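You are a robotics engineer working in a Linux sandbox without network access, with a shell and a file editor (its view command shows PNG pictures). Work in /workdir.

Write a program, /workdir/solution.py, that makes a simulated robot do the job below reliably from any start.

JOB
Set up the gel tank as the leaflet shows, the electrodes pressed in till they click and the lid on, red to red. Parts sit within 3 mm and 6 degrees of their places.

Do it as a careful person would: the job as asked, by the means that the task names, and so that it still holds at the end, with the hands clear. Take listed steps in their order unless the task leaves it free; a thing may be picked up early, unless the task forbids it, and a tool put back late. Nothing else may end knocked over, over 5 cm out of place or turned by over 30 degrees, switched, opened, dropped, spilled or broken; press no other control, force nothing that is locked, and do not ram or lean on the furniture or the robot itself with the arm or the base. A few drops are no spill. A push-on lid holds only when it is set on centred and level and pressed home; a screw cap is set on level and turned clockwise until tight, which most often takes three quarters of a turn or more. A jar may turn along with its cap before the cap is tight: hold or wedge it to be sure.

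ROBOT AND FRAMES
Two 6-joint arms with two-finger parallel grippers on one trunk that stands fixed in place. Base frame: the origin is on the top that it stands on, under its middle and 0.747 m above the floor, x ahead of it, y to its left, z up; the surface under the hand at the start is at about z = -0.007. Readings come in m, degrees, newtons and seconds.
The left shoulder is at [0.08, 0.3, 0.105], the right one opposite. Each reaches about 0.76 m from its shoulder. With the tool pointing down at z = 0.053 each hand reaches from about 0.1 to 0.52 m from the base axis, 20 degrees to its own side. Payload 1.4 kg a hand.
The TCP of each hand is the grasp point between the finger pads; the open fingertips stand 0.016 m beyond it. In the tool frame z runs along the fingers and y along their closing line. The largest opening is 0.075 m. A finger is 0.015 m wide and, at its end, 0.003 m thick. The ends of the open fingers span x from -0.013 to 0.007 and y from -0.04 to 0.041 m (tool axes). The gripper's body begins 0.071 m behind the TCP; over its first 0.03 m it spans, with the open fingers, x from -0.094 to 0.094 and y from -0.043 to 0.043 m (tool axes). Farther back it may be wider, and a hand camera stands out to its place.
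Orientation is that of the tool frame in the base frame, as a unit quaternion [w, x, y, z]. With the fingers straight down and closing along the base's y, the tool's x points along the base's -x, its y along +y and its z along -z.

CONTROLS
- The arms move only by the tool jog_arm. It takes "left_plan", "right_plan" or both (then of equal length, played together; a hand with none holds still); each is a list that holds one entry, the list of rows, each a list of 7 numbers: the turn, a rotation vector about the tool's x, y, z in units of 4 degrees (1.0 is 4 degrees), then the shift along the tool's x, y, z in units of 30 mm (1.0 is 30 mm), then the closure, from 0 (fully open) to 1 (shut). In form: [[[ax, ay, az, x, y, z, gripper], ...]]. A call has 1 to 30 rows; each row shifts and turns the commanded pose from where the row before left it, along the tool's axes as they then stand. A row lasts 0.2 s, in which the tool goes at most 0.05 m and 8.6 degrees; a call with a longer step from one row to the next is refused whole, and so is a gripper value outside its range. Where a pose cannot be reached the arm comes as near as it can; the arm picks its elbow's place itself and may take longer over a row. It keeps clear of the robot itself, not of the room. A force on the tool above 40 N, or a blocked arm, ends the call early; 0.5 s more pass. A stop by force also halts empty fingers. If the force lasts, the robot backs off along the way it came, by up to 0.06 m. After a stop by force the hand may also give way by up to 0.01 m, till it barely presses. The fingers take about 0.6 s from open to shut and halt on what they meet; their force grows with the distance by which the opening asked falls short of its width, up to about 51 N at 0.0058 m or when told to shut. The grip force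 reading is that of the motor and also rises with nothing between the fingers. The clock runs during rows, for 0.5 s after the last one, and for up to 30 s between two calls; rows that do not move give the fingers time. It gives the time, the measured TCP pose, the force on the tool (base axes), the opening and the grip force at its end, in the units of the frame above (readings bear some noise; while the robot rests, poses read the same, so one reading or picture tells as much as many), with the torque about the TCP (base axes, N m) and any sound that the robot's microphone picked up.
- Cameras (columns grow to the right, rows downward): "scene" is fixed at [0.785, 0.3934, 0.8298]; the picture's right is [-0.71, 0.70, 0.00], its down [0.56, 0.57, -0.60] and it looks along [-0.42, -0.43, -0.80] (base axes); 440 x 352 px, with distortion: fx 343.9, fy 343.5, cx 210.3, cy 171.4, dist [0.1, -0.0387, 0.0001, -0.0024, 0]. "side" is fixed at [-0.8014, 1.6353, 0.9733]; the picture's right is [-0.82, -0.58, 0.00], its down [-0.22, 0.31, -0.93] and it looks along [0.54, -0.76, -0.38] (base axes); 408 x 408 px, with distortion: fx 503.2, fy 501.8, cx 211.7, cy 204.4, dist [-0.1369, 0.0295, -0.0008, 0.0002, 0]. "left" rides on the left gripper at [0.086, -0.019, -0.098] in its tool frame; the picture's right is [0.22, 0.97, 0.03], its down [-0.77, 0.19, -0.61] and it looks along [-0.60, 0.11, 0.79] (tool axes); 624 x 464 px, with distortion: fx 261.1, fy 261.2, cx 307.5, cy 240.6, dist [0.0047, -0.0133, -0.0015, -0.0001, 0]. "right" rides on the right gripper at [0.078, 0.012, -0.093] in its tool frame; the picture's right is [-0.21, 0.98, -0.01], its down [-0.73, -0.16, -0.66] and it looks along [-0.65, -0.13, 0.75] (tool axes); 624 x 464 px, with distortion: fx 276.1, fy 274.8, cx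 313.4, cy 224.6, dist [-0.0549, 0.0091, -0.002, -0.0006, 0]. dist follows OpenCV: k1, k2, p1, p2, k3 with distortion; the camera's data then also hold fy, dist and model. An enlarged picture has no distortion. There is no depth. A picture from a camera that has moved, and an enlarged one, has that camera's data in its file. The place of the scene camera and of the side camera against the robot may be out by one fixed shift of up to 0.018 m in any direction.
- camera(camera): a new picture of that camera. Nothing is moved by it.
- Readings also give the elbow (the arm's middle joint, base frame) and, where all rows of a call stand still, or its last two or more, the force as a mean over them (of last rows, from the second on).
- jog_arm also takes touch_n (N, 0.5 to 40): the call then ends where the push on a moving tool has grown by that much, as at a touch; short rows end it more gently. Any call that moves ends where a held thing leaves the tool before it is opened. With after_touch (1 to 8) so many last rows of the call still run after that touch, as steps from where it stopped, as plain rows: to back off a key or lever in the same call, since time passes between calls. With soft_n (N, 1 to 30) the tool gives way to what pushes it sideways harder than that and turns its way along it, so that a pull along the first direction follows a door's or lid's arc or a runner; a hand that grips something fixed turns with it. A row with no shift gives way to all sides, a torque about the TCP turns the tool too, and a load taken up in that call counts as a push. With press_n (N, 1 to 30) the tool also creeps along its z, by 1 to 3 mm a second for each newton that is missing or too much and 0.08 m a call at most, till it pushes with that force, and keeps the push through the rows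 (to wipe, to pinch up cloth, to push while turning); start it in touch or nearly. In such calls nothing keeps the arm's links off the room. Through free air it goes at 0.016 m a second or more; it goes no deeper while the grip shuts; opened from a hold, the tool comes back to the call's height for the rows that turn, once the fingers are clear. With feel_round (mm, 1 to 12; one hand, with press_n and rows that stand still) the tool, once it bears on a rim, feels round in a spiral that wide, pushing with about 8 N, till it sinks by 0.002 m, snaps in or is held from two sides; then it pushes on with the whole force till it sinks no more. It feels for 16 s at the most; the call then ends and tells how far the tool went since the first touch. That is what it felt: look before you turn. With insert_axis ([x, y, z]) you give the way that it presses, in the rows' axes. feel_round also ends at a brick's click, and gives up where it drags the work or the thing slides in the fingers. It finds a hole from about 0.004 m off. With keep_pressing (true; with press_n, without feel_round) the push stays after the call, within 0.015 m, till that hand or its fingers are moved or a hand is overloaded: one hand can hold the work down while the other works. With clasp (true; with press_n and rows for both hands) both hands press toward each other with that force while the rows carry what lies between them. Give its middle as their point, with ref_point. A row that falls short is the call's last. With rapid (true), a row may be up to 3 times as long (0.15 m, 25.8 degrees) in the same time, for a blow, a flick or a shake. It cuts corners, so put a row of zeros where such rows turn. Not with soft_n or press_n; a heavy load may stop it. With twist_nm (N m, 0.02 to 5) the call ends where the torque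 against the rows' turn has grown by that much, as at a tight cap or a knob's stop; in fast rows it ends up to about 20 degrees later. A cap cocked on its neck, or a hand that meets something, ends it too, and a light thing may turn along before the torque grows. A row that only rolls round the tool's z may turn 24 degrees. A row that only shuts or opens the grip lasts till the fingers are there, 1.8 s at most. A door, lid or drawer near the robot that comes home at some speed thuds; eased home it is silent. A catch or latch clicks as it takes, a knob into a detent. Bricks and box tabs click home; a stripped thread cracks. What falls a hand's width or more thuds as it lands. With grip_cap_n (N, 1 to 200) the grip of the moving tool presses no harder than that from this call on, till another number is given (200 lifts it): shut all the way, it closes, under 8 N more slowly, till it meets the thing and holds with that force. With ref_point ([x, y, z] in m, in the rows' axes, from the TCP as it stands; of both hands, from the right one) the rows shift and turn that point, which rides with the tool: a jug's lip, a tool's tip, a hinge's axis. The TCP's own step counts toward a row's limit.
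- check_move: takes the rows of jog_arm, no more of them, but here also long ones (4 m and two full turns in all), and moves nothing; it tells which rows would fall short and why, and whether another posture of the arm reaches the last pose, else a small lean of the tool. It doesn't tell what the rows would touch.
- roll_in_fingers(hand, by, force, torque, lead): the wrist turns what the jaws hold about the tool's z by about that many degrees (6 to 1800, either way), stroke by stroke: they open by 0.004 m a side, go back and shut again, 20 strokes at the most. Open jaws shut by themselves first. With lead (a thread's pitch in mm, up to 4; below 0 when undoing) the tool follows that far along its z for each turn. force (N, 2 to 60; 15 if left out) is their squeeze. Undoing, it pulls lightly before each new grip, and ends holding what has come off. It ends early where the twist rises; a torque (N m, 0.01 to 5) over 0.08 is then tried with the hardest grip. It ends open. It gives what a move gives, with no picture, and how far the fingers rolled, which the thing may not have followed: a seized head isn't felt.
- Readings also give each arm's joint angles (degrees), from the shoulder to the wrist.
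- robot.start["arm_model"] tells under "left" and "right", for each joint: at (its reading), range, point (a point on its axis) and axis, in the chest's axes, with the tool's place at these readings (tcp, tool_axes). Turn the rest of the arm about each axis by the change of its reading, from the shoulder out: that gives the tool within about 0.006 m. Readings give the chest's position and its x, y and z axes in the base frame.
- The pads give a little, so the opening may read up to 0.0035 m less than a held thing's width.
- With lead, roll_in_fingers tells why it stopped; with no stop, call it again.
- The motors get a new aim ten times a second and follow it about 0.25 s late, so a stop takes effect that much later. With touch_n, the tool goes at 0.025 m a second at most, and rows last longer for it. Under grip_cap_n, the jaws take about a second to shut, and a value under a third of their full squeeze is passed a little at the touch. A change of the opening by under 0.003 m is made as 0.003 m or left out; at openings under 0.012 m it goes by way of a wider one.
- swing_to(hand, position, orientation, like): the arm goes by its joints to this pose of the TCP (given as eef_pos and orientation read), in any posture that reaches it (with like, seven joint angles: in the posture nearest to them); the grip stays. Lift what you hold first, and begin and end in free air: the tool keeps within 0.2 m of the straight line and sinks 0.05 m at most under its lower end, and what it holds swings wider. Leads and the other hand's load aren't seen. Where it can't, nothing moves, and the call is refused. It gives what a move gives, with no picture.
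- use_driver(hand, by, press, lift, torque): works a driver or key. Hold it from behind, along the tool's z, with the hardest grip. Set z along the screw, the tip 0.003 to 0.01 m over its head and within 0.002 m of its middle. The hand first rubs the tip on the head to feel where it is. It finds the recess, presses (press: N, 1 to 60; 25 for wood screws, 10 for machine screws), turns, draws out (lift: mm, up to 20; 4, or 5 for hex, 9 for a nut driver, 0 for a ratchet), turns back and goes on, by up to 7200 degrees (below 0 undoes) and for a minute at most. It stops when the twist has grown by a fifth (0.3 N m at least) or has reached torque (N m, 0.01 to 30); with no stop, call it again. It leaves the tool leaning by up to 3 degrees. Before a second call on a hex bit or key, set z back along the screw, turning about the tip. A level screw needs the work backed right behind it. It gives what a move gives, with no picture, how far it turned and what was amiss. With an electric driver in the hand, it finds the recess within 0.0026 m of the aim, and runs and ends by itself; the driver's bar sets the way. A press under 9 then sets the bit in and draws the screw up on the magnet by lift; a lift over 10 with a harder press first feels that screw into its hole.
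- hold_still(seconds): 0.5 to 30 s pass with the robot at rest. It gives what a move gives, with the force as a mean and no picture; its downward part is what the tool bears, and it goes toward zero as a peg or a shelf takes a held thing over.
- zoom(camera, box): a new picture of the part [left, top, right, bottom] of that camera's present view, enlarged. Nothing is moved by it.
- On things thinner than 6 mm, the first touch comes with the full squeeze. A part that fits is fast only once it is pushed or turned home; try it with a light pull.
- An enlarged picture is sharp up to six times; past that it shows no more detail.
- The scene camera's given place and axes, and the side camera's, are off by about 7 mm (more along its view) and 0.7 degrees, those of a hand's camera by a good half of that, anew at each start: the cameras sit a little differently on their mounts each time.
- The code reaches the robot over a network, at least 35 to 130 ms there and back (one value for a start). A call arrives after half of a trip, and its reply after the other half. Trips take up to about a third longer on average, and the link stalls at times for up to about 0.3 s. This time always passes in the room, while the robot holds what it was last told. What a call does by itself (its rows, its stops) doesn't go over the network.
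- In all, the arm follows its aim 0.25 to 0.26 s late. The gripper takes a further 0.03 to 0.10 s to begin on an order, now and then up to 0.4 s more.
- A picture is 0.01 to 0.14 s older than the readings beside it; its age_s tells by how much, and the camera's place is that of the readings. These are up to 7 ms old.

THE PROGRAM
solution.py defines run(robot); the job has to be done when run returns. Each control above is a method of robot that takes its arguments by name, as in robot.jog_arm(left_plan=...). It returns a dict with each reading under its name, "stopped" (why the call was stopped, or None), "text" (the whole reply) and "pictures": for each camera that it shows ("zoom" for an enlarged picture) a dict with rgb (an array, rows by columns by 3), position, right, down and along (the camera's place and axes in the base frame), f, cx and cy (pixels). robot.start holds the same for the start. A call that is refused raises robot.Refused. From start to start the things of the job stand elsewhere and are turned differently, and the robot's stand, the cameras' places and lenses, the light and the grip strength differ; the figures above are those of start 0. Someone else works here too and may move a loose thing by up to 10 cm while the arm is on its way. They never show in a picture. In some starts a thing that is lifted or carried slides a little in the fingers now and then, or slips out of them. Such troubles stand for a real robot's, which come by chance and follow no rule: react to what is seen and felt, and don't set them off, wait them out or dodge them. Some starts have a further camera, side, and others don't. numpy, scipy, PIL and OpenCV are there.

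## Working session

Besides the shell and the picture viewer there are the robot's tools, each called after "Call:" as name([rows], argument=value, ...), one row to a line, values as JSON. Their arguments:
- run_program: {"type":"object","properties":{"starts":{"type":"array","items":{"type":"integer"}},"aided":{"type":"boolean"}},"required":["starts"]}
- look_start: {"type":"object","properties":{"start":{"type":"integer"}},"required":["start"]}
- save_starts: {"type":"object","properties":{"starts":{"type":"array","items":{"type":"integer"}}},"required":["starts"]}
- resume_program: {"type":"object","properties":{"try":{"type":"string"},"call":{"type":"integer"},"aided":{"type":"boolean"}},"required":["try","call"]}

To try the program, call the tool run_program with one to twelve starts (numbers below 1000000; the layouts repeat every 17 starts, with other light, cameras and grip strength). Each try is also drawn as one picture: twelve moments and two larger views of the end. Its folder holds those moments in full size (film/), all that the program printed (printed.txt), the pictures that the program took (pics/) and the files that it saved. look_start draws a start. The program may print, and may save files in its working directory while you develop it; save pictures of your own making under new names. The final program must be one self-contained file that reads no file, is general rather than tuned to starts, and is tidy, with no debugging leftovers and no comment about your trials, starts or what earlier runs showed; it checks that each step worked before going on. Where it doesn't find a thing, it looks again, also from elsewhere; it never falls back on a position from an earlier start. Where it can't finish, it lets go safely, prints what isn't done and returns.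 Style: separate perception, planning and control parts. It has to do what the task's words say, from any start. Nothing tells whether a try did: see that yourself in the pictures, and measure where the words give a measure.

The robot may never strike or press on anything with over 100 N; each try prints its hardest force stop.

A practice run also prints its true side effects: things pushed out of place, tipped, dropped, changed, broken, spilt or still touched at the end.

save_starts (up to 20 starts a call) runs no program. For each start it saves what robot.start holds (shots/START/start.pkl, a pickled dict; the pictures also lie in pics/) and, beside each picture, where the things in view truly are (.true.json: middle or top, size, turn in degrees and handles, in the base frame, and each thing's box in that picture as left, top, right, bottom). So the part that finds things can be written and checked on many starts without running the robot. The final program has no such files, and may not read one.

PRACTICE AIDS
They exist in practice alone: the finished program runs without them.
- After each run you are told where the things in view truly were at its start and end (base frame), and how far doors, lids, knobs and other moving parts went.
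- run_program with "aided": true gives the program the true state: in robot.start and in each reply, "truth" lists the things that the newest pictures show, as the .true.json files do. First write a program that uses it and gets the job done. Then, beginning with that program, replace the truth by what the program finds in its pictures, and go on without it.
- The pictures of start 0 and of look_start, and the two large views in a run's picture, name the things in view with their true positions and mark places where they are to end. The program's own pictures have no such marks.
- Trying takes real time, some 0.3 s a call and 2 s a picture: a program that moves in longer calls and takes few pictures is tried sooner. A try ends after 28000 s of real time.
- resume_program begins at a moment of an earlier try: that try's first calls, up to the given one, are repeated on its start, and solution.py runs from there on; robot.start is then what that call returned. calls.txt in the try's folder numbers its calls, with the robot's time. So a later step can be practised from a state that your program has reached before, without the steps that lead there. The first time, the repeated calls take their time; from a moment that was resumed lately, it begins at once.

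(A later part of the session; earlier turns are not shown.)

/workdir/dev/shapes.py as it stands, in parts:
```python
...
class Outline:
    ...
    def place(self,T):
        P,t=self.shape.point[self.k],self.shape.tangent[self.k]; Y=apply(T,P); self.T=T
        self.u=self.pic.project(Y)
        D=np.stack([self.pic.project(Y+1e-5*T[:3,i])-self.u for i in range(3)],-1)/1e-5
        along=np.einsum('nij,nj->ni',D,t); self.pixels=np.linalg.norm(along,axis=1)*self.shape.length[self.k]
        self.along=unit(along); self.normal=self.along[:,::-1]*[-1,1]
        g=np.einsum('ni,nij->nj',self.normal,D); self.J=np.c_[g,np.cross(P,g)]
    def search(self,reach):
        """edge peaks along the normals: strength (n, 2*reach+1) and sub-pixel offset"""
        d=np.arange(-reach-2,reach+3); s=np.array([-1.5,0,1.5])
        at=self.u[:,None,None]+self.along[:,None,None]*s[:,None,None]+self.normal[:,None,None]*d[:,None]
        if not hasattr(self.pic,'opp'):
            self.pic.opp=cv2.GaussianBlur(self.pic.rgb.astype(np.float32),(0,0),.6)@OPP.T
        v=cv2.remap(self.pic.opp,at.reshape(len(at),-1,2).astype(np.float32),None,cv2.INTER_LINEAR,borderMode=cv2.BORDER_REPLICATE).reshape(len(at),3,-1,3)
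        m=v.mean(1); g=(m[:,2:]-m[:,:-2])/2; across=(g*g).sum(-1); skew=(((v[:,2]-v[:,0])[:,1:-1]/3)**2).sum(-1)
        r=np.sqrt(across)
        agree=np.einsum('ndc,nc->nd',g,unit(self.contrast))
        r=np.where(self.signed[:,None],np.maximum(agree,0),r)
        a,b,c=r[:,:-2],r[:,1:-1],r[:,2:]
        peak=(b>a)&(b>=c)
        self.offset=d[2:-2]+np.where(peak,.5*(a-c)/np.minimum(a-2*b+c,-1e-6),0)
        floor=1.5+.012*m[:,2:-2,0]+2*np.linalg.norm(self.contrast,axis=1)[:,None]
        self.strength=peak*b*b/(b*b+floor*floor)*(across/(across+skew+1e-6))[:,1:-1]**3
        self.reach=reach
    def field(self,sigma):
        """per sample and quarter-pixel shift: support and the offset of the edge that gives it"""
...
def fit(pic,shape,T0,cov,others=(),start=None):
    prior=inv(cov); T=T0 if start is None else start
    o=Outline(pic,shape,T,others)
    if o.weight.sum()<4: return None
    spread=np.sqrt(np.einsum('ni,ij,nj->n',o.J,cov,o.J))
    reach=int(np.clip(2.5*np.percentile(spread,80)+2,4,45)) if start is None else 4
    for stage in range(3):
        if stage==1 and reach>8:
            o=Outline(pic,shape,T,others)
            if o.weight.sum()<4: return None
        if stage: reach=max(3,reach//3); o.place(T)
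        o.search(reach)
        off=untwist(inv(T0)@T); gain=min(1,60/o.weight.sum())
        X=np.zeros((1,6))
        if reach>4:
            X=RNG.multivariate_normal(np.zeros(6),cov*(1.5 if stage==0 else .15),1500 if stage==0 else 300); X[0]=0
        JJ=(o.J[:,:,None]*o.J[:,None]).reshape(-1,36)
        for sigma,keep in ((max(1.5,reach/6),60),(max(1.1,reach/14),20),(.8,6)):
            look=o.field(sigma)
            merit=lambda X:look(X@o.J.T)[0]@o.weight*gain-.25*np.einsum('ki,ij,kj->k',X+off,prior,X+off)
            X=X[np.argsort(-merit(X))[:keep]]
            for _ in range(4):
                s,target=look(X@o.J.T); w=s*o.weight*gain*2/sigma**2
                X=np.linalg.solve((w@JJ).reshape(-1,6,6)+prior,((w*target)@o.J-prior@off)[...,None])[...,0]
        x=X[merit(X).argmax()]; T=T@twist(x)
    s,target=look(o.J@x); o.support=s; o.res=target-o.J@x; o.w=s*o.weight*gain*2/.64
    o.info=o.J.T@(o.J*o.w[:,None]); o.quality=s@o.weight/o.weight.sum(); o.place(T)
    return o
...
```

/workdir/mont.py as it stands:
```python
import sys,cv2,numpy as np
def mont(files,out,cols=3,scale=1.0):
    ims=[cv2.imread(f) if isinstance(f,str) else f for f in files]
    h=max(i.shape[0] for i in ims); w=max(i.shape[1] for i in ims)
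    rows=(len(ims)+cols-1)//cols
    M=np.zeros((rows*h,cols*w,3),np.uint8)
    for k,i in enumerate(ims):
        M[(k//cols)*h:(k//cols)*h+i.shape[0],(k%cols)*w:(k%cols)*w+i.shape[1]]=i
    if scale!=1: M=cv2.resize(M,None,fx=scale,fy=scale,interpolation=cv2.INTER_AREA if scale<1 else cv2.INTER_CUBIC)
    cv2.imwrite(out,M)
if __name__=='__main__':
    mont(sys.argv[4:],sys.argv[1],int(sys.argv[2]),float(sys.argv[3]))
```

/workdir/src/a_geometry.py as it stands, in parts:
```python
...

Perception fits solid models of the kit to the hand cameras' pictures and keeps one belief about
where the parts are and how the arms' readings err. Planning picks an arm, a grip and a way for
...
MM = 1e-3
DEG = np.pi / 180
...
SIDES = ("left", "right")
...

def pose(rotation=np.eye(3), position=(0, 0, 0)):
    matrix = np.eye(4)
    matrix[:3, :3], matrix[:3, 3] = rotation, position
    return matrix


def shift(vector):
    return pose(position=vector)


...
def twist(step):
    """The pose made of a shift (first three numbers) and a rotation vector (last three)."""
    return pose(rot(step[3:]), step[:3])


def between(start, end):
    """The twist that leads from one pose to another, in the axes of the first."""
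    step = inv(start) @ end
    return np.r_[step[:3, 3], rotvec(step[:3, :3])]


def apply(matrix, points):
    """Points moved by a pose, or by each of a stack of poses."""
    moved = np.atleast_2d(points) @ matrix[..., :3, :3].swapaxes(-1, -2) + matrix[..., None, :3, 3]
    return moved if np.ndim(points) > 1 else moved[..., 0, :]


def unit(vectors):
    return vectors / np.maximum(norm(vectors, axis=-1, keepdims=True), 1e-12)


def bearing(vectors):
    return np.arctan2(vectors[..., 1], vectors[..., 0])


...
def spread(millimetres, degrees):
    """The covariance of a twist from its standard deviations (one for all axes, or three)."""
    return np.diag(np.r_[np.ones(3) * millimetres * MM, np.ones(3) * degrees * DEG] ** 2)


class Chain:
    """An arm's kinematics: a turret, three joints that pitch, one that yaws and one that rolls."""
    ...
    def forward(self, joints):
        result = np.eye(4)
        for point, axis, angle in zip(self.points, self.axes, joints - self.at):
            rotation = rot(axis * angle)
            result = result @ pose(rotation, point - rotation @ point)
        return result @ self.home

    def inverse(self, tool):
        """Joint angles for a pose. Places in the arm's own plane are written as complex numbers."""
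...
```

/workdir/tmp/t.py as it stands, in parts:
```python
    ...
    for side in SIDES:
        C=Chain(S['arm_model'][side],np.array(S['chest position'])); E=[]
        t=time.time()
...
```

View /workdir/tmp/a.png

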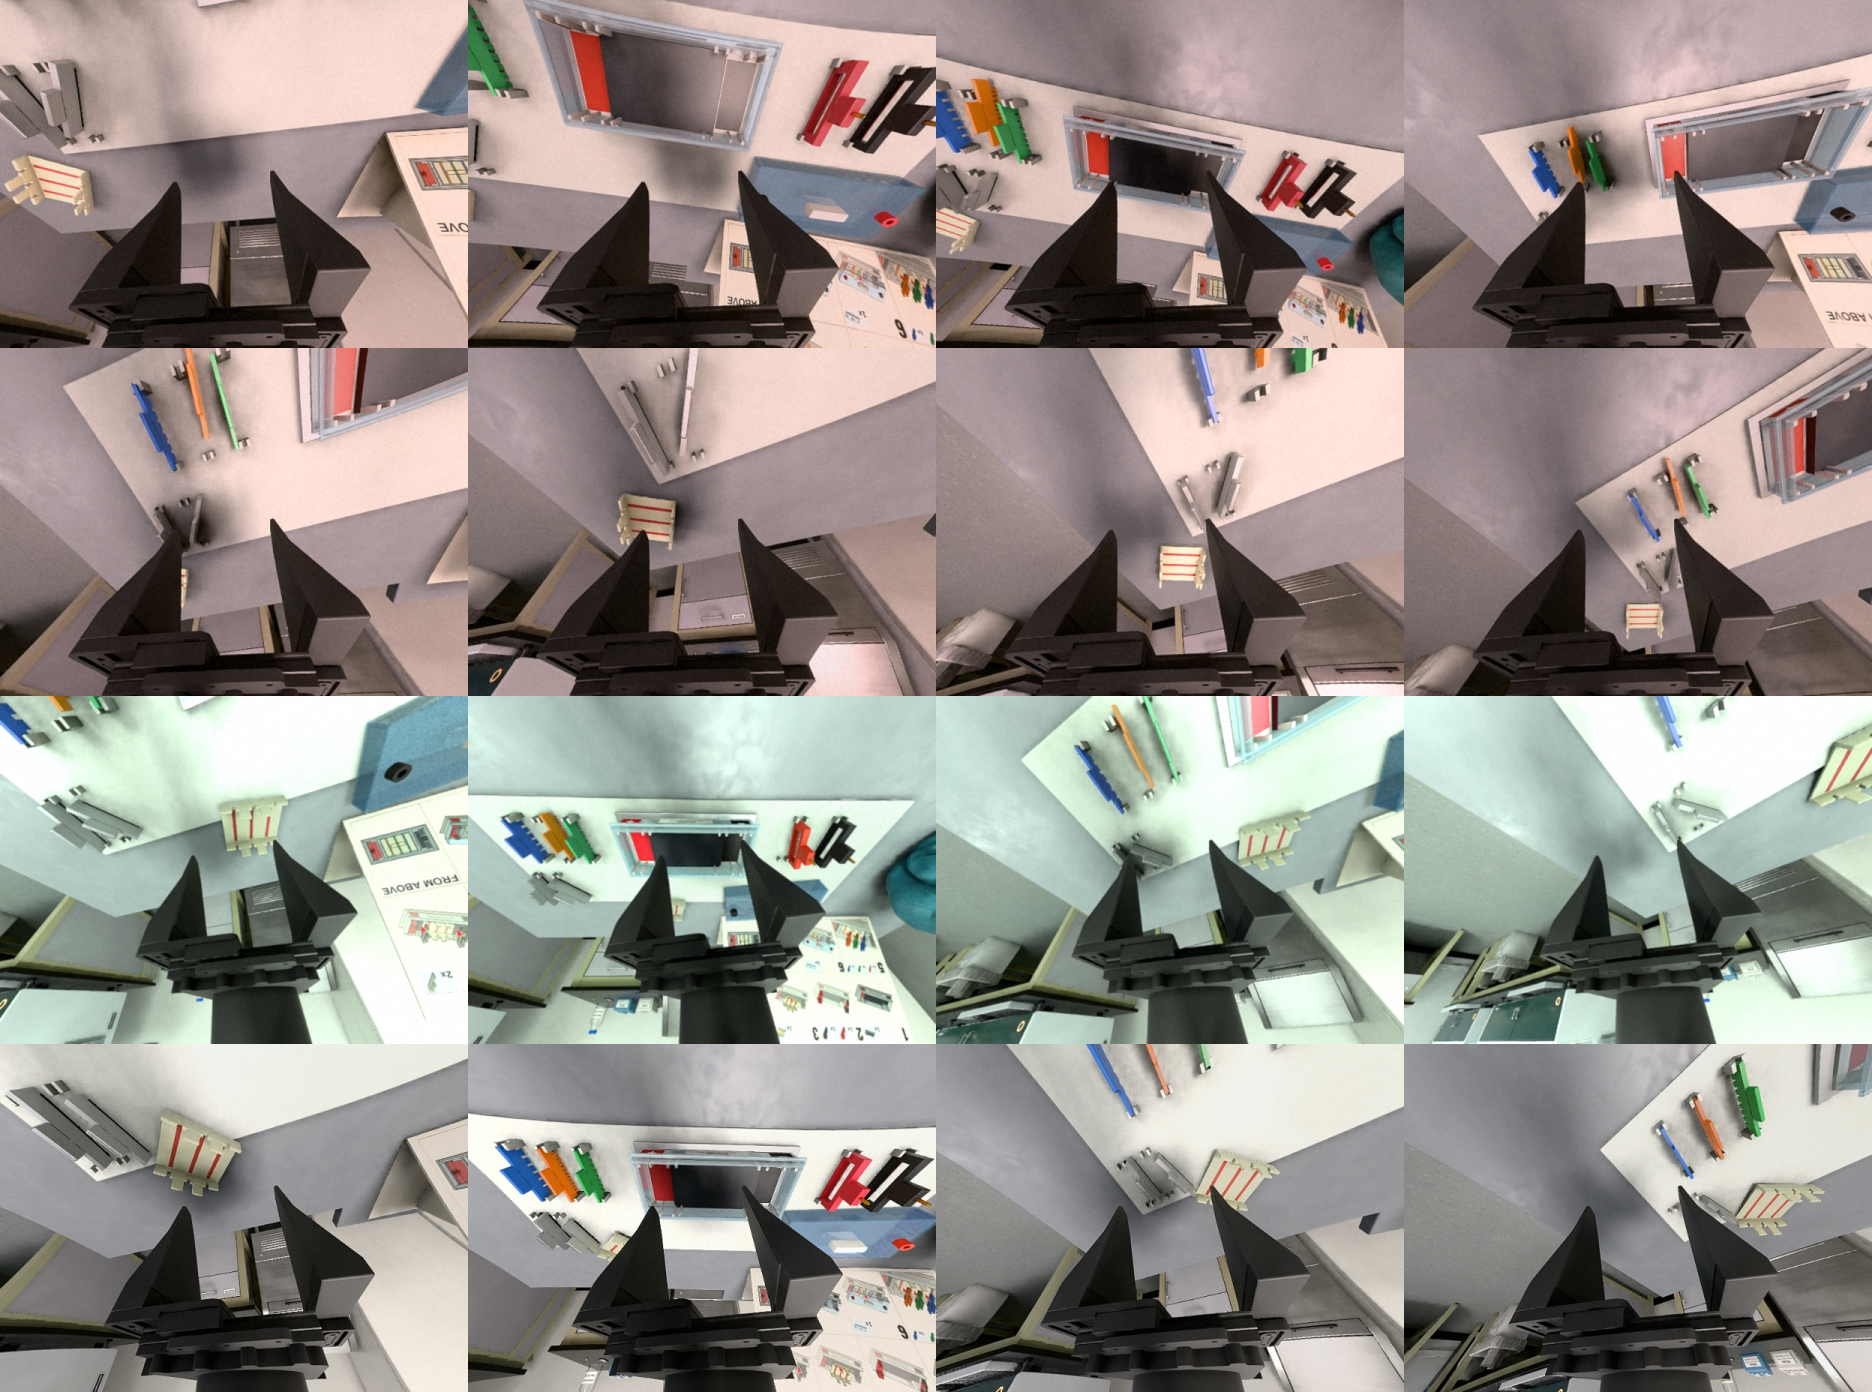

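```bash
cd /workdir && export OMP_NUM_THREADS=1 && cat > src/b_kit.py <<'EOF'


# ==================================================================================================
# Models of the kit and of the hand
# ==================================================================================================

# Red, green, blue and opacity.
PAINTS = {
    "ground": (.66, .66, .66, 1), "grey": (.58, .58, .59, 1), "white": (.88, .87, .85, 1),
    "dark": (.2, .2, .23, 1), "black": (.12, .12, .12, 1), "red": (.75, .15, .13, 1),
    "gold": (.65, .45, .1, 1), "cream": (.8, .8, .64, 1), "blue": (.13, .3, .72, 1),
    "green": (.15, .55, .28, 1), "orange": (.85, .45, .12, 1), "glass": (.55, .68, .75, .45),
    "tinted": (.25, .42, .62, .75),
}
RGBA = np.array(list(PAINTS.values()))


class Shape:
    """A union of painted convex solids, each given by its corners in millimetres."""

    SPACING = 2.5 * MM

    def __init__(self, solids):
        self.solids = [corners * MM for _, corners in solids]
        self.paint = np.array([list(PAINTS).index(paint) for paint, _ in solids])
        self.corners = np.concatenate(self.solids)
        self.low, self.high = self.corners.min(0), self.corners.max(0)
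        self.planes = [self._planes(corners) for corners in self.solids]
        self.faces = np.concatenate(self.planes)
        self.first_face = np.cumsum([0] + [len(planes) for planes in self.planes[:-1]])

    @staticmethod
    def _planes(corners):
        planes = ConvexHull(corners).equations
        return planes[np.unique(planes.round(6) + 0., axis=0, return_index=True)[1]]

    def gaps(self, points):
        """Roughly how far each point is from each solid; below zero inside it."""
        heights = points @ self.faces[:, :3].T + self.faces[:, 3]
        return np.maximum.reduceat(heights, self.first_face, axis=1)

    def paint_at(self, points):
        inside = self.gaps(points) < 0
        return np.where(inside.any(1), self.paint[inside.argmax(1)], -1)

    def hits(self, eye, rays):
        """At which multiple of each ray it enters each solid; infinite where it misses."""
        depth = -(self.faces[:, :3] @ eye + self.faces[:, 3]).astype(np.float32)
        slope = (self.faces[:, :3] @ rays.T).astype(np.float32)
        slope[slope == 0] = 1e-12
        crossing = depth[:, None] / slope
        enter = np.maximum.reduceat(np.where(slope < 0, crossing, 0), self.first_face)
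        leave = np.minimum.reduceat(np.where(slope > 0, crossing, np.inf), self.first_face)
        return np.where(enter < leave, enter, np.inf).T

    @cached_property
    def edges(self):
        """Each edge's two ends, the normals of its two faces and its paint."""
        found = []
        for corners, planes, paint in zip(self.solids, self.planes, self.paint):
            lies_on = abs(corners @ planes[:, :3].T + planes[:, 3]) < 1e-6
            for a, b in itertools.combinations(range(len(planes)), 2):
                ends = corners[lies_on[:, a] & lies_on[:, b]]
                if len(ends) == 2 and norm(ends[1] - ends[0]) > 1.5 * MM:
                    found.append((*ends, planes[a, :3], planes[b, :3], paint))
        return found

    @cached_property
    def samples(self):
        """Short pieces of the edges that can show: not buried, not on a flat seam, not doubled."""
        rows = []
        for start, end, first, second, paint in self.edges:
            length = norm(end - start)
            count = int(np.ceil(length / self.SPACING / max(1, length / .025) ** .5))
            rows += [(start + (end - start) * (i + .5) / count, (end - start) / length,
                      first, second, Z, length / count, first @ second > .8, paint)
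                     for i in range(count)]
        vectors = [(name, float, 3) for name in ("point", "tangent", "first", "second", "outward")]
        pieces = np.rec.array(rows, vectors + [("length", float), ("smooth", bool), ("paint", int)])
        ways = (pieces.first + pieces.second, pieces.first - pieces.second, pieces.second - pieces.first)
        around = np.array([self.paint_at(pieces.point + .04 * MM * way) for way in ways])
        clear, same = (around < 0) | (RGBA[around, 3] < 1), around == pieces.paint
        pieces.outward = unit((np.array(ways) * clear[..., None]).sum(0))
        keep = clear.any(0) & (pieces.smooth | same[0] | (same[1] == same[2]))
        for a, b in sorted(cKDTree(pieces.point).query_pairs(.15 * MM)):
            if keep[a] and keep[b]:
                keep[a if clear[1:, b].all() else b] = False
        return pieces[keep]


def block(x, y, z):
    """A box's corners; each extent is a pair, or a half width about zero."""
    spans = [(-span, span) if np.isscalar(span) else span for span in (x, y, z)]
    return np.array(list(itertools.product(*spans)), float)


def drum(x, radius, heights):
    angles = np.linspace(0, 2 * np.pi, 14, endpoint=False)
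    return np.array([[x + radius * np.cos(a), radius * np.sin(a), z] for z in heights for a in angles])


def mirrored(solids, *axes):
    """The solids together with their mirror images along the given axes."""
    for axis in axes:
        solids = solids + [(paint, corners * (1 - 2 * axis)) for paint, corners in solids]
    return solids


def tank_solids():
    ribs = [("white", block((x - 1.6, x + 1.6), (37.8, 42.3), (z, 49.6)))
            for x, z in ((52.5, 25.6), (62.8, 25.6), (84.5, 13.4), (99, 13.4))]
    return [
        ("black", block(116, 55.8, (0, 2.3))), ("grey", block(116, 55.8, (2.3, 10))),
        ("white", block(106.8, 48.4, (10, 13.4))), ("dark", block(64.3, 42.3, (13.4, 25.6))),
        ("red", block((66.5, 99.8), 37.3, (13.4, 13.5))),
        ("black", block((-99.8, -66.5), 37.3, (13.4, 13.5))),
        *mirrored([("glass", block(106.8, (42.3, 48.4), (13.4, 50))),
                   ("glass", block(110.8, (48.4, 52.4), (39.3, 43.8)))], Y),
        *mirrored([("glass", block((100.6, 106.8), 42.3, (13.4, 50))),
                   ("glass", block((106.8, 110.8), 48.4, (39.3, 43.8)))], X),
        *mirrored(ribs, X, Y),
    ]


def tray_solids():
    return [
        ("cream", block(50, 37.2, (2.8, 4.4))),
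        *[("red", block((x - 3, x + 3), 36, (4.4, 4.5))) for x in (-30, 0, 30)],
        *mirrored([("cream", block(50, (37.2, 41.3), (2.8, 14.4)))], Y),
        *mirrored([("cream", block((2.5, 27.5), (37.2, 41.3), (14.4, 22.7))),
                   ("cream", block((32.5, 50), (37.2, 41.3), (14.4, 22.7))),
                   ("cream", block((7.3, 22.7), (37.7, 40.9), (22.7, 43.7)))], X, Y),
    ]


def electrode_solids(paint):
    return [
        (paint, block(4.9, 41.5, (2.3, 8.3))), (paint, block(4.9, 41.5, (26.6, 34))),
        *mirrored([(paint, block(4.9, (32.1, 41.5), (8.3, 26.6)))], Y),
        (paint, block(4.9, 12.5, (34, 57.4))), ("gold", drum(0, 1.9, (57.4, 71))),
    ]


def gate_solids():
    return [("grey", block(3, 41.5, (2.1, 28))), ("grey", block(2.5, 17.7, (28, 45.7))),
            *mirrored([("black", block((3, 3.1), 36.1, (2.3, 5.4)))], X)]


def comb_solids(paint):
    return [(paint, block(2, 41, (9, 24))), (paint, block(2, 17.6, (24, 39.7)))]


def lid_solids():
    return [("tinted", block(110, 52, (0, 35.2))), ("white", block(24.6, 6.9, (35.2, 54.2))),
            ("red", drum(91, 9.1, (35.2, 48.5))), ("black", drum(-91, 9.1, (35.2, 48.5)))]


@lru_cache(None)
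def finger_shape(opening, scale=1):
    """Both fingers in the tool's axes, opening millimetres apart, measured in the kit's scale."""
    tip, neck, root = (block(x, (opening / 2, opening / 2 + thickness), (z,)) / scale
                       for x, thickness, z in (((-8, 4.8), 2.7, 16), ((-28.3, 6.4), 7, -13),
                                               ((-56.3, 8.4), 21.7, -53)))
    return Shape(mirrored([("black", np.r_[tip, neck]), ("black", np.r_[neck, root])], Y))


PALM = Shape([("black", block((-94, 10), 65, (-110, -57)))])


@dataclass
class Tab:
    """A place to grip: the middle of its top, the axis to close along, and sizes in millimetres."""

    top: tuple
    closing: np.ndarray
    thickness: float
    depth: float
    slides: tuple = (0,)


@dataclass(eq=False)
class Thing:
    """A piece of the kit. Its origin is the middle of its underside; the tank's red end is at +x."""

    name: str
    shape: Shape
    marks: dict
    tabs: list = field(default_factory=list)
    reversible: bool = True
    holder: object = None
    sightings: int = 0


def make_kit():
    """The things by name. Their marks are points that have to show in a certain colour."""
    plate = block((0,), (-30, -15, 0, 15, 30), (14, 21))
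    frame = np.r_[block((0,), (-36, -18, 0, 18, 36), (30,)), block((0,), 6, (42, 52))]
    things = [
        Thing("tank", Shape(tank_solids()), {"red": block((72, 82, 92), (-25, 0, 25), (13.5,))},
              reversible=False),
        Thing("tray", Shape(tray_solids()),
              {"red": block((-30, 0, 30), (-24, -8, 8, 24), (4.5,)),
               "cream": block((-42, -15, 15, 42), (-20, 0, 20), (4.5,))},
              [Tab((x, y, 43.7), Y, 3.6, 15) for x in (-15, 15) for y in (-39.3, 39.3)]),
        Thing("lid", Shape(lid_solids()),
              {"tinted": block((-65, -45, 45, 65), 30, (35,)), "red": drum(91, 6, (44,))},
              [Tab((0, 0, 54.2), Y, 14, 15), Tab((0, 0, 54.2), X, 50, 15)], reversible=False),
    ]
    things += [Thing(f"{paint} electrode", Shape(electrode_solids(paint)), {paint: frame},
                     [Tab((0, 0, 57.4), X, 10, 20)]) for paint in ("red", "black")]
    things += [Thing(f"{paint} comb", Shape(comb_solids(paint)), {paint: plate},
                     [Tab((0, 0, 39.7), X, 4, 14, (0, -8, 8))]) for paint in ("blue", "green", "orange")]
    things += [Thing(f"{which} gate", Shape(gate_solids()), {"grey": plate},
                     [Tab((0, 0, 45.7), X, 6, 16, (0, -8, 8))]) for which in ("first", "second")]
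    return {thing.name: thing for thing in things}
EOF
cat > src/c_vision.py <<'EOF'


# ==================================================================================================
# Perception: models in a single picture
# ==================================================================================================

# Turns red, green and blue into brightness and two colour differences.
OPPONENT = np.array([[.4, .4, .4], [.71, -.71, 0], [-.41, -.41, .82]], np.float32)

# Hue with its tolerance (degrees), least and most saturation, most brightness against the table.
COLOURS = {
    "red": (355, 20, .3, 1, 9), "orange": (32, 18, .3, 1, 9), "green": (130, 40, .22, 1, 9),
    "blue": (228, 30, .28, 1, 9), "tinted": (208, 30, .15, 1, 9), "cream": (0, 180, 0, .4, 9),
    "grey": (0, 180, 0, .2, 9), "black": (0, 180, 0, .45, .6),
}


class Picture:
    """A camera's picture with its lens. Points are given in the camera's axes."""

    DIRECTIONS = 12

    def __init__(self, data, white=None):
        self.rgb = np.ascontiguousarray(data["rgb"])
        self.size = np.array(self.rgb.shape[1::-1])
        self.focal = np.array([data["f"], data.get("fy", data["f"])], float)
        self.centre = np.array([data["cx"], data["cy"]], float)
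        self.distortion = np.array(data.get("dist", np.zeros(5)), float)
        axes = np.transpose([data["right"], data["down"], data["along"]])
        self.place = pose(Rotation.from_matrix(axes).as_matrix(), data["position"])
        self.white = self._table_colour() if white is None else white

    def _table_colour(self):
        pixels = self.rgb[::4, ::4].reshape(-1, 3) + 1.
        level = pixels.mean(1)
        lit = pixels[(level >= np.median(level) * .8) & (pixels.max(1) < 250)]
        lit = lit if len(lit) > 100 else pixels
        return np.median(lit / lit.mean(1, keepdims=True), axis=0) * np.percentile(level, 70)

    def project(self, points):
        x, y = np.moveaxis(np.clip(points[..., :2] / np.maximum(points[..., 2:], 1e-4), -9, 9), -1, 0)
        k1, k2, p1, p2 = self.distortion[:4]
        square = np.minimum(x * x + y * y, 3)
        gain = 1 + square * (k1 + k2 * square)
        bent = [x * gain + 2 * p1 * x * y + p2 * (square + 2 * x * x),
                y * gain + 2 * p2 * x * y + p1 * (square + 2 * y * y)]
        return np.stack(bent, -1) * self.focal + self.centre

    def rays(self, pixels):
        rays = np.ones((*pixels.shape[:-1], 3))
        rays[..., :2] = (pixels - self.centre) / self.focal
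        for _ in range(12):
            rays[..., :2] += .7 * (pixels - self.project(rays)) / self.focal
        return rays

    def holds(self, pixels, border=3):
        return ((pixels > border) & (pixels < self.size - 1 - border)).all(-1)

    def index(self, pixels):
        column, row = np.moveaxis(np.clip(np.rint(pixels), 0, self.size - 1).astype(int), -1, 0)
        return row, column

    @cached_property
    def smooth(self):
        return cv2.GaussianBlur(self.rgb.astype(np.float32), (0, 0), .6)

    @cached_property
    def opponent(self):
        return self.smooth @ OPPONENT.T

    @cached_property
    def hsv(self):
        return cv2.cvtColor((self.smooth / self.white + .05).astype(np.float32), cv2.COLOR_RGB2HSV)

    def is_coloured(self, colour, pixels=None):
        """Which of the pixels, or of all pixels, have this colour."""
        middle, tolerance, least, most, brightest = COLOURS[colour]
        hsv = self.hsv if pixels is None else self.hsv[self.index(pixels)]
        hue, saturation, value = np.moveaxis(hsv, -1, 0)
        return ((abs((hue - middle + 180) % 360 - 180) <= tolerance) & (saturation >= least)
                & (saturation <= most) & (value <= brightest))

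    @cached_property
    def segments(self):
        """The ends of the straight lines in the picture."""
        darkest = (self.smooth * (self.white.min() / self.white)).min(2).astype(np.uint8)
        found = cv2.createLineSegmentDetector(cv2.LSD_REFINE_STD, 1., .6, 1.2).detect(darkest)[0]
        ends = np.zeros((0, 2, 2)) if found is None else found.reshape(-1, 2, 2).astype(float)
        return ends[norm(ends[:, 1] - ends[:, 0], axis=1) > 5]

    def direction_bin(self, vectors):
        return np.rint(bearing(vectors) / np.pi * self.DIRECTIONS).astype(int) % self.DIRECTIONS

    @cached_property
    def line_nearness(self):
        """For each direction a map that is 1 on lines running that way and fades off them."""
        angles = bearing(self.segments[:, 1] - self.segments[:, 0])
        maps = []
        for direction in np.arange(self.DIRECTIONS) * np.pi / self.DIRECTIONS:
            canvas = np.ones(self.rgb.shape[:2], np.uint8)
            lines = self.segments[abs(np.sin(angles - direction)) < .3]
            cv2.polylines(canvas, list(np.rint(lines).astype(np.int32)), False, 0)
            maps.append(1 / (1 + (np.minimum(cv2.distanceTransform(canvas, cv2.DIST_L2, 3), 99) / 2) ** 3))
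        return np.array(maps)


def cast(scene, rays):
    """Where rays from the camera enter the solids of a scene (shapes with poses), and their paints."""
    depths = [shape.hits(-place[:3, 3] @ place[:3, :3], rays @ place[:3, :3]) for shape, place in scene]
    return np.concatenate(depths, 1), np.concatenate([shape.paint for shape, _ in scene])


def transparency(scene, points):
    """How much of each point's light gets through the scene to the camera."""
    depth, paint = cast(scene, points)
    return np.where(depth < 1, 1 - RGBA[paint, 3], 1).prod(1)


def shade(scene, rays):
    """The plain colours that the scene shows along rays."""
    depth, paint = cast(scene, rays)
    colour, light, each = np.zeros((len(rays), 3)), np.ones((len(rays), 1)), np.arange(len(rays))
    for _ in range(4):
        nearest = depth.argmin(1)
        layer = RGBA[np.where(np.isfinite(depth[each, nearest]), paint[nearest], 0)]
        depth[each, nearest] = np.inf
        colour += light * layer[:, 3:] * layer[:, :3]
        light = light * (1 - layer[:, 3:])
    return colour


class Outline:
    """The pieces of a shape's edges that should show in a picture, and the edges found near them."""

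    MOST_PIECES = 700

    def __init__(self, picture, shape, place, others):
        self.picture, scene, pieces = picture, [(shape, place), *others], shape.samples
        to_eye = inv(place)[:3, 3] - pieces.point
        first, second = ((normal * to_eye).sum(1) > 0 for normal in (pieces.first, pieces.second))
        pieces = pieces[np.where(pieces.smooth, first ^ second, first | second)
                        & picture.holds(picture.project(apply(place, pieces.point)))]
        pieces = pieces[np.linspace(0, len(pieces) - 1, min(len(pieces), self.MOST_PIECES)).astype(int)]
        light = transparency(scene, apply(place, pieces.point + .2 * MM * pieces.outward))
        self.pieces = pieces = pieces[light > .4]
        points = apply(place, pieces.point)
        aside = unit(np.cross(points, pieces.tangent @ place[:3, :3].T)) * points[:, 2:] / picture.focal[0]
        self.contrast = (shade(scene, points + aside) - shade(scene, points - aside)) @ OPPONENT.T
        self.move_to(place)
        plainness = np.clip(norm(self.contrast, axis=1) / .35, .35 * light[light > .4], 1)
        self.weight = plainness * np.minimum(self.lengths / 5, 1) * RGBA[pieces.paint, 3]

    def move_to(self, place):
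        """Projects the pieces; slope tells how a twist of the shape shifts each across itself."""
        points, step = apply(place, self.pieces.point), 1e-5
        self.pixels = self.picture.project(points)
        gradient = np.stack([self.picture.project(points + step * axis) - self.pixels
                             for axis in place[:3, :3].T], -1) / step
        along = np.einsum("nij,nj->ni", gradient, self.pieces.tangent)
        self.lengths, self.along = norm(along, axis=1) * self.pieces.length, unit(along)
        self.across = self.along[:, ::-1] * [-1, 1]
        linear = np.einsum("ni,nij->nj", self.across, gradient)
        self.slope = np.c_[linear, np.cross(self.pieces.point, linear)]

    def search(self, reach):
        """Finds the strongest edges of fitting contrast within reach pixels of each piece."""
        steps = np.arange(-reach - 2, reach + 3)
        grid = (self.pixels[:, None, None] + self.across[:, None, None] * steps[:, None]
                + self.along[:, None, None] * np.array([-1.5, 0, 1.5])[:, None, None])
        values = cv2.remap(self.picture.opponent, grid.reshape(len(grid), -1, 2).astype(np.float32), None,
                           cv2.INTER_LINEAR, borderMode=cv2.BORDER_REPLICATE).reshape(len(grid), 3, -1, 3)
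        profile = values.mean(1)
        rise = (profile[:, 2:] - profile[:, :-2]) / 2
        power = (rise ** 2).sum(-1)
        squareness = power / (power + (((values[:, 2] - values[:, 0])[:, 1:-1] / 3) ** 2).sum(-1) + 1e-6)
        expected = norm(self.contrast, axis=1, keepdims=True)
        agreeing = np.maximum(np.einsum("ndc,nc->nd", rise, unit(self.contrast)), 0)
        response = np.where(expected > .22, agreeing, np.sqrt(power))
        before, at, after = response[:, :-2], response[:, 1:-1], response[:, 2:]
        peak = (at > before) & (at >= after)
        offset = steps[2:-2] + peak * (before - after) / np.minimum(2 * (before - 2 * at + after), -1e-6)
        faint = 1.5 + .012 * profile[:, 2:-2, 0] + 2 * expected
        strength = peak * at ** 2 / (at ** 2 + faint ** 2) * squareness[:, 1:-1] ** 3
        best = np.argsort(-strength, axis=1)[:, :reach // 2 + 2]
        self.strength, self.offset = (np.take_along_axis(v, best, 1).astype(np.float32)
                                      for v in (strength, offset))
        self.reach = reach

    def matcher(self, blur):
        """A function from the pieces' shifts to their support and to the edges that give it."""
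        shifts = np.arange(-self.reach - 3 * blur, self.reach + 3 * blur, blur / 3, dtype=np.float32)
        pull = self.strength[:, None] * np.exp(-.5 * ((shifts[:, None] - self.offset[:, None]) / blur) ** 2)
        support, target = pull.max(2), np.take_along_axis(self.offset, pull.argmax(2), 1)
        each = np.arange(len(support))

        def match(moved):
            column = np.clip(np.rint((moved - shifts[0]) * 3 / blur).astype(int), 0, len(shifts) - 1)
            return support[each, column], target[each, column]
        return match


@dataclass
class Fit:
    """A shape's pose in a camera's axes, the twist by which the edges alone would correct it, how
    firmly they fix it, the share of the outline that was found, and how much outline there was."""

    place: np.ndarray
    pull: np.ndarray
    information: np.ndarray
    quality: float
    extent: float


def best_twist(outline, twists, offset, stiffness):
    """Climbs from many twists towards the edges, held back by a prior, and keeps the best."""
    weight = outline.weight * min(1, 60 / outline.weight.sum())
    squares = (outline.slope[:, :, None] * outline.slope[:, None]).reshape(-1, 36)

    def ranked(candidates, match):
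        strain = np.einsum("ki,ij,kj->k", candidates + offset, stiffness, candidates + offset)
        return candidates[np.argsort(strain / 4 - match(candidates @ outline.slope.T)[0] @ weight)]

    for blur, count in ((max(1.5, outline.reach / 6), 40), (max(1.1, outline.reach / 14), 15), (.8, 5)):
        match = outline.matcher(blur)
        twists = ranked(twists, match)[:count]
        for _ in range(4):
            support, target = match(twists @ outline.slope.T)
            trust = support * weight * 2 / blur ** 2
            wanted = (trust * target) @ outline.slope - stiffness @ offset
            twists = np.linalg.solve((trust @ squares).reshape(-1, 6, 6) + stiffness, wanted[..., None])[..., 0]
    return ranked(twists, match)[0], match


def fit_shape(picture, shape, guess, doubt, others):
    """Fits a shape to the picture's edges near a guess with covariance doubt; None if out of sight."""
    place, outline, reach = guess, None, 0
    random = np.random.default_rng(0)
    for widening, count in ((1.5, 1200), (.15, 300), (.02, 100)):
        if outline is None or reach > 8:
            outline = Outline(picture, shape, place, others)
            if outline.weight.sum() < 5:
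                return None
        outline.move_to(place)
        swing = np.sqrt(np.einsum("ni,ij,nj->n", outline.slope, doubt, outline.slope))
        reach = max(3, reach // 3) if reach else int(np.clip(2.5 * np.percentile(swing, 80) + 2, 4, 40))
        outline.search(reach)
        twists = random.multivariate_normal(np.zeros(6), doubt * widening, min(count, reach ** 3 // 8))
        twists[0] = 0
        step, match = best_twist(outline, twists, between(guess, place), inv(doubt))
        place = place @ twist(step)
    support, target = match(outline.slope @ step)
    extent = outline.weight.sum()
    trust = 3 * support * outline.weight * min(1, 60 / extent)
    information = outline.slope.T @ (outline.slope * trust[:, None]) + inv(spread(50, 30))
    pull = np.linalg.solve(information, outline.slope.T @ (trust * (target - outline.slope @ step)))
    return Fit(place, pull, information, support @ outline.weight / extent, extent)


def colour_match(picture, thing, places):
    """For each pose the share of the thing's marks that have their colour, in the worst colour."""
    shares = []
    for colour, points in thing.marks.items():
        pixels = picture.project(apply(places, points * MM))
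        shares.append((picture.is_coloured(colour, pixels) & picture.holds(pixels)).mean(-1))
    return np.min(shares, axis=0)


def poses_on_lines(picture, shape, camera, resting):
    """All poses, shifted and turned on the table from resting, that put a level edge on a line."""
    rays = picture.rays(picture.segments) @ camera[:3, :3].T
    rays = rays[(unit(rays)[..., 2] < -.4).all(1)]
    edges = apply(resting, np.array([edge[:2] for edge in shape.edges]))
    runs = edges[:, 1] - edges[:, 0]
    lengths = norm(runs, axis=1)
    angles, origins = [], []
    for k in np.flatnonzero((abs(runs[:, 2]) < 1e-6) & (lengths > .28 * lengths.max())):
        ends = camera[:3, 3] + rays * (edges[k, 0, 2] - camera[2, 3]) / rays[..., 2:]
        ends = ends[abs(norm(ends[:, 1] - ends[:, 0], axis=1) / lengths[k] - .85) < .35]
        seen = np.r_[ends, ends[:, ::-1]] @ [1, 1j, 0]
        own = edges[k] @ [1, 1j, 0]
        angle = np.angle((seen[:, 1] - seen[:, 0]) / (own[1] - own[0]))
        for mix in ([1, 0], [.5, .5], [0, 1]):
            angles.append(angle)
            origins.append(seen @ mix - np.exp(1j * angle) * (own @ mix))
    angles, origins = np.concatenate(angles), np.concatenate(origins)
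    moves = np.tile(np.eye(4), (len(angles), 1, 1))
    moves[:, 0, 0] = moves[:, 1, 1] = np.cos(angles)
    moves[:, 1, 0], moves[:, 0, 1] = np.sin(angles), -np.sin(angles)
    moves[:, 0, 3], moves[:, 1, 3] = origins.real, origins.imag
    return moves @ resting


def line_match(picture, shape, places):
    """For each pose roughly the share of the shape's outline that lies on lines of the picture."""
    pieces = shape.samples[np.linspace(0, len(shape.samples) - 1, 150).astype(int)]
    to_eye = inv(places)[:, None, :3, 3] - pieces.point
    first, second = ((normal * to_eye).sum(-1) > 0 for normal in (pieces.first, pieces.second))
    pixels = picture.project(apply(places, pieces.point))
    runs = picture.project(apply(places, pieces.point + pieces.tangent * pieces.length[:, None])) - pixels
    weight = norm(runs, axis=-1) * ((first ^ second) + .4 * (first & second & ~pieces.smooth))
    near = picture.line_nearness[(picture.direction_bin(runs), *picture.index(pixels))]
    return (near * weight * picture.holds(pixels)).sum(1) / (weight.sum(1) + 1e-9)


def likely_places(picture, thing, places, count):
    """The few distinct poses among many in which the thing best matches colours and lines."""
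    colours = colour_match(picture, thing, places)
    places, colours = places[colours > .2], colours[colours > .2]
    scores = line_match(picture, thing.shape, places) * np.minimum(colours + .4, 1)
    chosen = []
    while len(chosen) < count and len(places) and scores.max() > .22:
        best = places[scores.argmax()]
        chosen.append(best)
        apart = norm(places[:, :3, 3] - best[:3, 3], axis=1) > 6 * MM
        apart |= abs(places[:, :3, 1] @ best[:3, 1]) < np.cos(8 * DEG)
        places, scores = places[apart], scores[apart]
    return chosen
EOF
cat > src/d_world.py <<'EOF'


# ==================================================================================================
# Perception: one belief about the things and the arms
# ==================================================================================================

class Belief:
    """A joint Gaussian over named vectors and poses, kept by an extended Kalman filter."""

    def __init__(self):
        self.mean, self.slots, self.covariance = {}, {}, np.zeros((0, 0))

    def __getitem__(self, key):
        return self.mean[key]

    @staticmethod
    def _plus(value, step):
        return value @ twist(step) if value.ndim == 2 else value + step

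    @staticmethod
    def _minus(value, base):
        return between(base, value) if value.ndim == 2 else value - base

    def _linearise(self, function, keys):
        """The value of a function that reads these entries, and its derivative."""
        value, step = function(), 1e-6
        slope = np.zeros((len(self._minus(value, value)), len(self.covariance)))
        for key in keys:
            mean = self.mean[key]
            for slot, nudge in zip(self.slots[key], np.eye(len(self.slots[key])) * step):
                self.mean[key] = self._plus(mean, nudge)
                slope[:, slot] = self._minus(function(), value) / step
            self.mean[key] = mean
        return value, slope

    def predict(self, function, keys):
        value, slope = self._linearise(function, keys)
        return value, slope @ self.covariance @ slope.T

    def assign(self, key, function, keys, noise):
        """Makes an entry, new or old, a function of other entries plus noise."""
        if key not in self.slots:
            self.slots[key] = len(self.covariance) + np.arange(len(noise))
            self.covariance = block_diag(self.covariance, noise)
        value, slope = self._linearise(function, keys)
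        change = np.eye(len(self.covariance))
        change[self.slots[key]] = slope
        self.mean[key], self.covariance = value, change @ self.covariance @ change.T
        self.loosen(key, noise)

    def put(self, key, value, noise):
        self.assign(key, lambda: np.array(value, float), [], noise)

    def loosen(self, key, noise):
        self.covariance[np.ix_(self.slots[key], self.slots[key])] += noise

    def observe(self, error, keys, noise, gate=np.inf):
        """Takes in that error() is zero but for noise, unless that is over gate sigmas off."""
        before, step = dict(self.mean), np.zeros(len(self.covariance))
        for _ in range(2):
            value, slope = self._linearise(error, keys)
            surprise = slope @ step - value
            weighting = inv(slope @ self.covariance @ slope.T + noise)
            gain = self.covariance @ slope.T @ weighting
            step = gain @ surprise
            self.mean = {key: self._plus(mean, step[self.slots[key]]) for key, mean in before.items()}
        if surprise @ weighting @ surprise > gate ** 2:
            self.mean = before
            return False
        kept = np.eye(len(step)) - gain @ slope
        self.covariance = kept @ self.covariance @ kept.T + gain @ noise @ gain.T
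        return True


def tool_reading(reply, side):
    w, x, y, z = reply[f"{side}_orientation"]
    return pose(Rotation.from_quat([x, y, z, w]).as_matrix(), reply[f"{side}_eef_pos"])


class Hand:
    """Where a hand and its camera truly are, given the readings and what is known of their errors:
    an offset in each joint, a fixed shift, the camera's seat, and play that changes with each move."""

    PLAY = spread(.6, .2)

    def __init__(self, side, start, belief):
        self.side, self.belief = side, belief
        self.chain = Chain(start["arm_model"][side], np.array(start["chest position"]))
        self.keys = [(side, name) for name in ("offsets", "shift", "play", "mount")]
        self.offsets, self.shift, self.play, self.mount = self.keys
        self.joints = self.chain.inverse(tool_reading(start, side))
        self.opening = start[f"{side}_width"]
        picture = Picture(start["pictures"][side])
        self.read_mount = inv(tool_reading(start, side)) @ picture.place
        belief.put(self.offsets, np.zeros(6), np.diag(np.radians([.4, .6, .6, 3, 2.5, 2.5]) ** 2))
        belief.assign(self.shift, self._levelling_shift, [self.offsets], np.eye(3) * (4 * MM) ** 2)
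        belief.put(self.play, np.zeros(6), self.PLAY)
        belief.put(self.mount, self.read_mount, spread(4.5, .3))
        self._find_fingers(picture)

    def _levelling_shift(self):
        """Readings put the fingertips about right in the starting posture, whatever the offsets."""
        off = self.chain.forward(self.joints + self.belief[self.offsets])
        return (self.chain.forward(self.joints) - off)[:3, 3]

    def _find_fingers(self, picture):
        def fingers():
            return inv(self.belief[self.mount])
        for _ in range(2):
            guess, doubt = self.belief.predict(fingers, [self.mount])
            fit = fit_shape(picture, self.fingers(), guess, doubt + spread(.5, 0), [])
            if fit:
                self.belief.observe(lambda: between(fit.place, fingers()) - fit.pull, [self.mount],
                                    inv(fit.information) + spread(.3, .2))

    def fingers(self, scale=1):
        return finger_shape(round(self.opening / MM), round(scale, 2))

    def take_reading(self, reply):
        joints = self.chain.inverse(tool_reading(reply, self.side))
        kept = np.exp(-norm(joints - self.joints) / (40 * DEG) - .01)
        self.belief.assign(self.play, lambda: self.belief[self.play] * kept, [self.play],
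                           self.PLAY * (1 - kept ** 2))
        self.joints, self.opening = joints, reply[f"{self.side}_width"]

    def tool(self, joints=None):
        """The true pose of the tool, now or at other joint readings."""
        joints = (self.joints if joints is None else joints) + self.belief[self.offsets]
        return shift(self.belief[self.shift]) @ self.chain.forward(joints) @ twist(self.belief[self.play])

    def camera(self):
        return self.tool() @ self.belief[self.mount]

    def joints_for(self, tool):
        """The joint readings at which the tool truly has this pose."""
        plain = shift(-self.belief[self.shift]) @ tool @ inv(twist(self.belief[self.play]))
        return self.chain.inverse(plain) - self.belief[self.offsets]

    def margin(self, tool):
        """How far inside the arm's limits a pose is; below zero if it is out of reach."""
        joints = self.joints_for(tool)
        return min(self.chain.margin(joints), self.chain.margin(joints + self.belief[self.offsets]))


class World:
    """Where the things are. A thing's pose is kept against its holder: a hand, the tank or nothing."""

    def __init__(self, start):
        self.belief = Belief()
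        self.belief.put("scale", [.97], np.eye(1) * .04 ** 2)
        self.belief.put("table", [0.], np.eye(1) * (7 * MM) ** 2)
        self.hands = {side: Hand(side, start, self.belief) for side in SIDES}
        self.things = make_kit()
        self.tank = self.things["tank"]

    @property
    def scale(self):
        return self.belief["scale"][0]

    @property
    def table(self):
        return self.belief["table"][0]

    def known(self):
        return [thing for thing in self.things.values() if thing.sightings]

    def keys(self, thing):
        """The belief's entries that a thing's pose depends on."""
        if isinstance(thing.holder, Hand):
            return [thing, *thing.holder.keys]
        return [thing, *(self.keys(thing.holder) if thing.holder else [])]

    def frame(self, holder):
        if isinstance(holder, Hand):
            return holder.tool()
        return self.place(holder) if holder else np.eye(4)

    def place(self, thing):
        return self.frame(thing.holder) @ self.belief[thing]

    def corners(self, thing, place=None):
        return apply(self.place(thing) if place is None else place, thing.shape.corners * self.scale)

    def hand_over(self, thing, holder, noise):
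        """Lets a thing ride with another holder from where it is now."""
        former, keys = thing.holder, self.keys(thing)
        thing.holder = holder
        self.belief.assign(thing, lambda: inv(self.frame(holder)) @ self.frame(former) @ self.belief[thing],
                           {*keys, *self.keys(thing)}, noise)

    def forget(self, thing):
        thing.holder, thing.sightings = None, 0

    def seen_from(self, hand, thing):
        """Where the thing's model has to be, in the camera's axes, to look like the thing."""
        place = inv(hand.camera()) @ self.place(thing)
        return pose(place[:3, :3], place[:3, 3] / self.scale)

    def expect(self, hand, thing):
        return self.belief.predict(lambda: self.seen_from(hand, thing),
                                   {"scale", *hand.keys, *self.keys(thing)})

    def box(self, hand, picture, thing):
        """The top left and bottom right corner of the thing in a picture."""
        pixels = picture.project(apply(self.seen_from(hand, thing), thing.shape.corners))
        return np.array([pixels.min(0), pixels.max(0)])

    def screens(self, hand, picture, thing):
        """The shapes that may hide a thing or lie behind it."""
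        tool = inv(self.belief[hand.mount])
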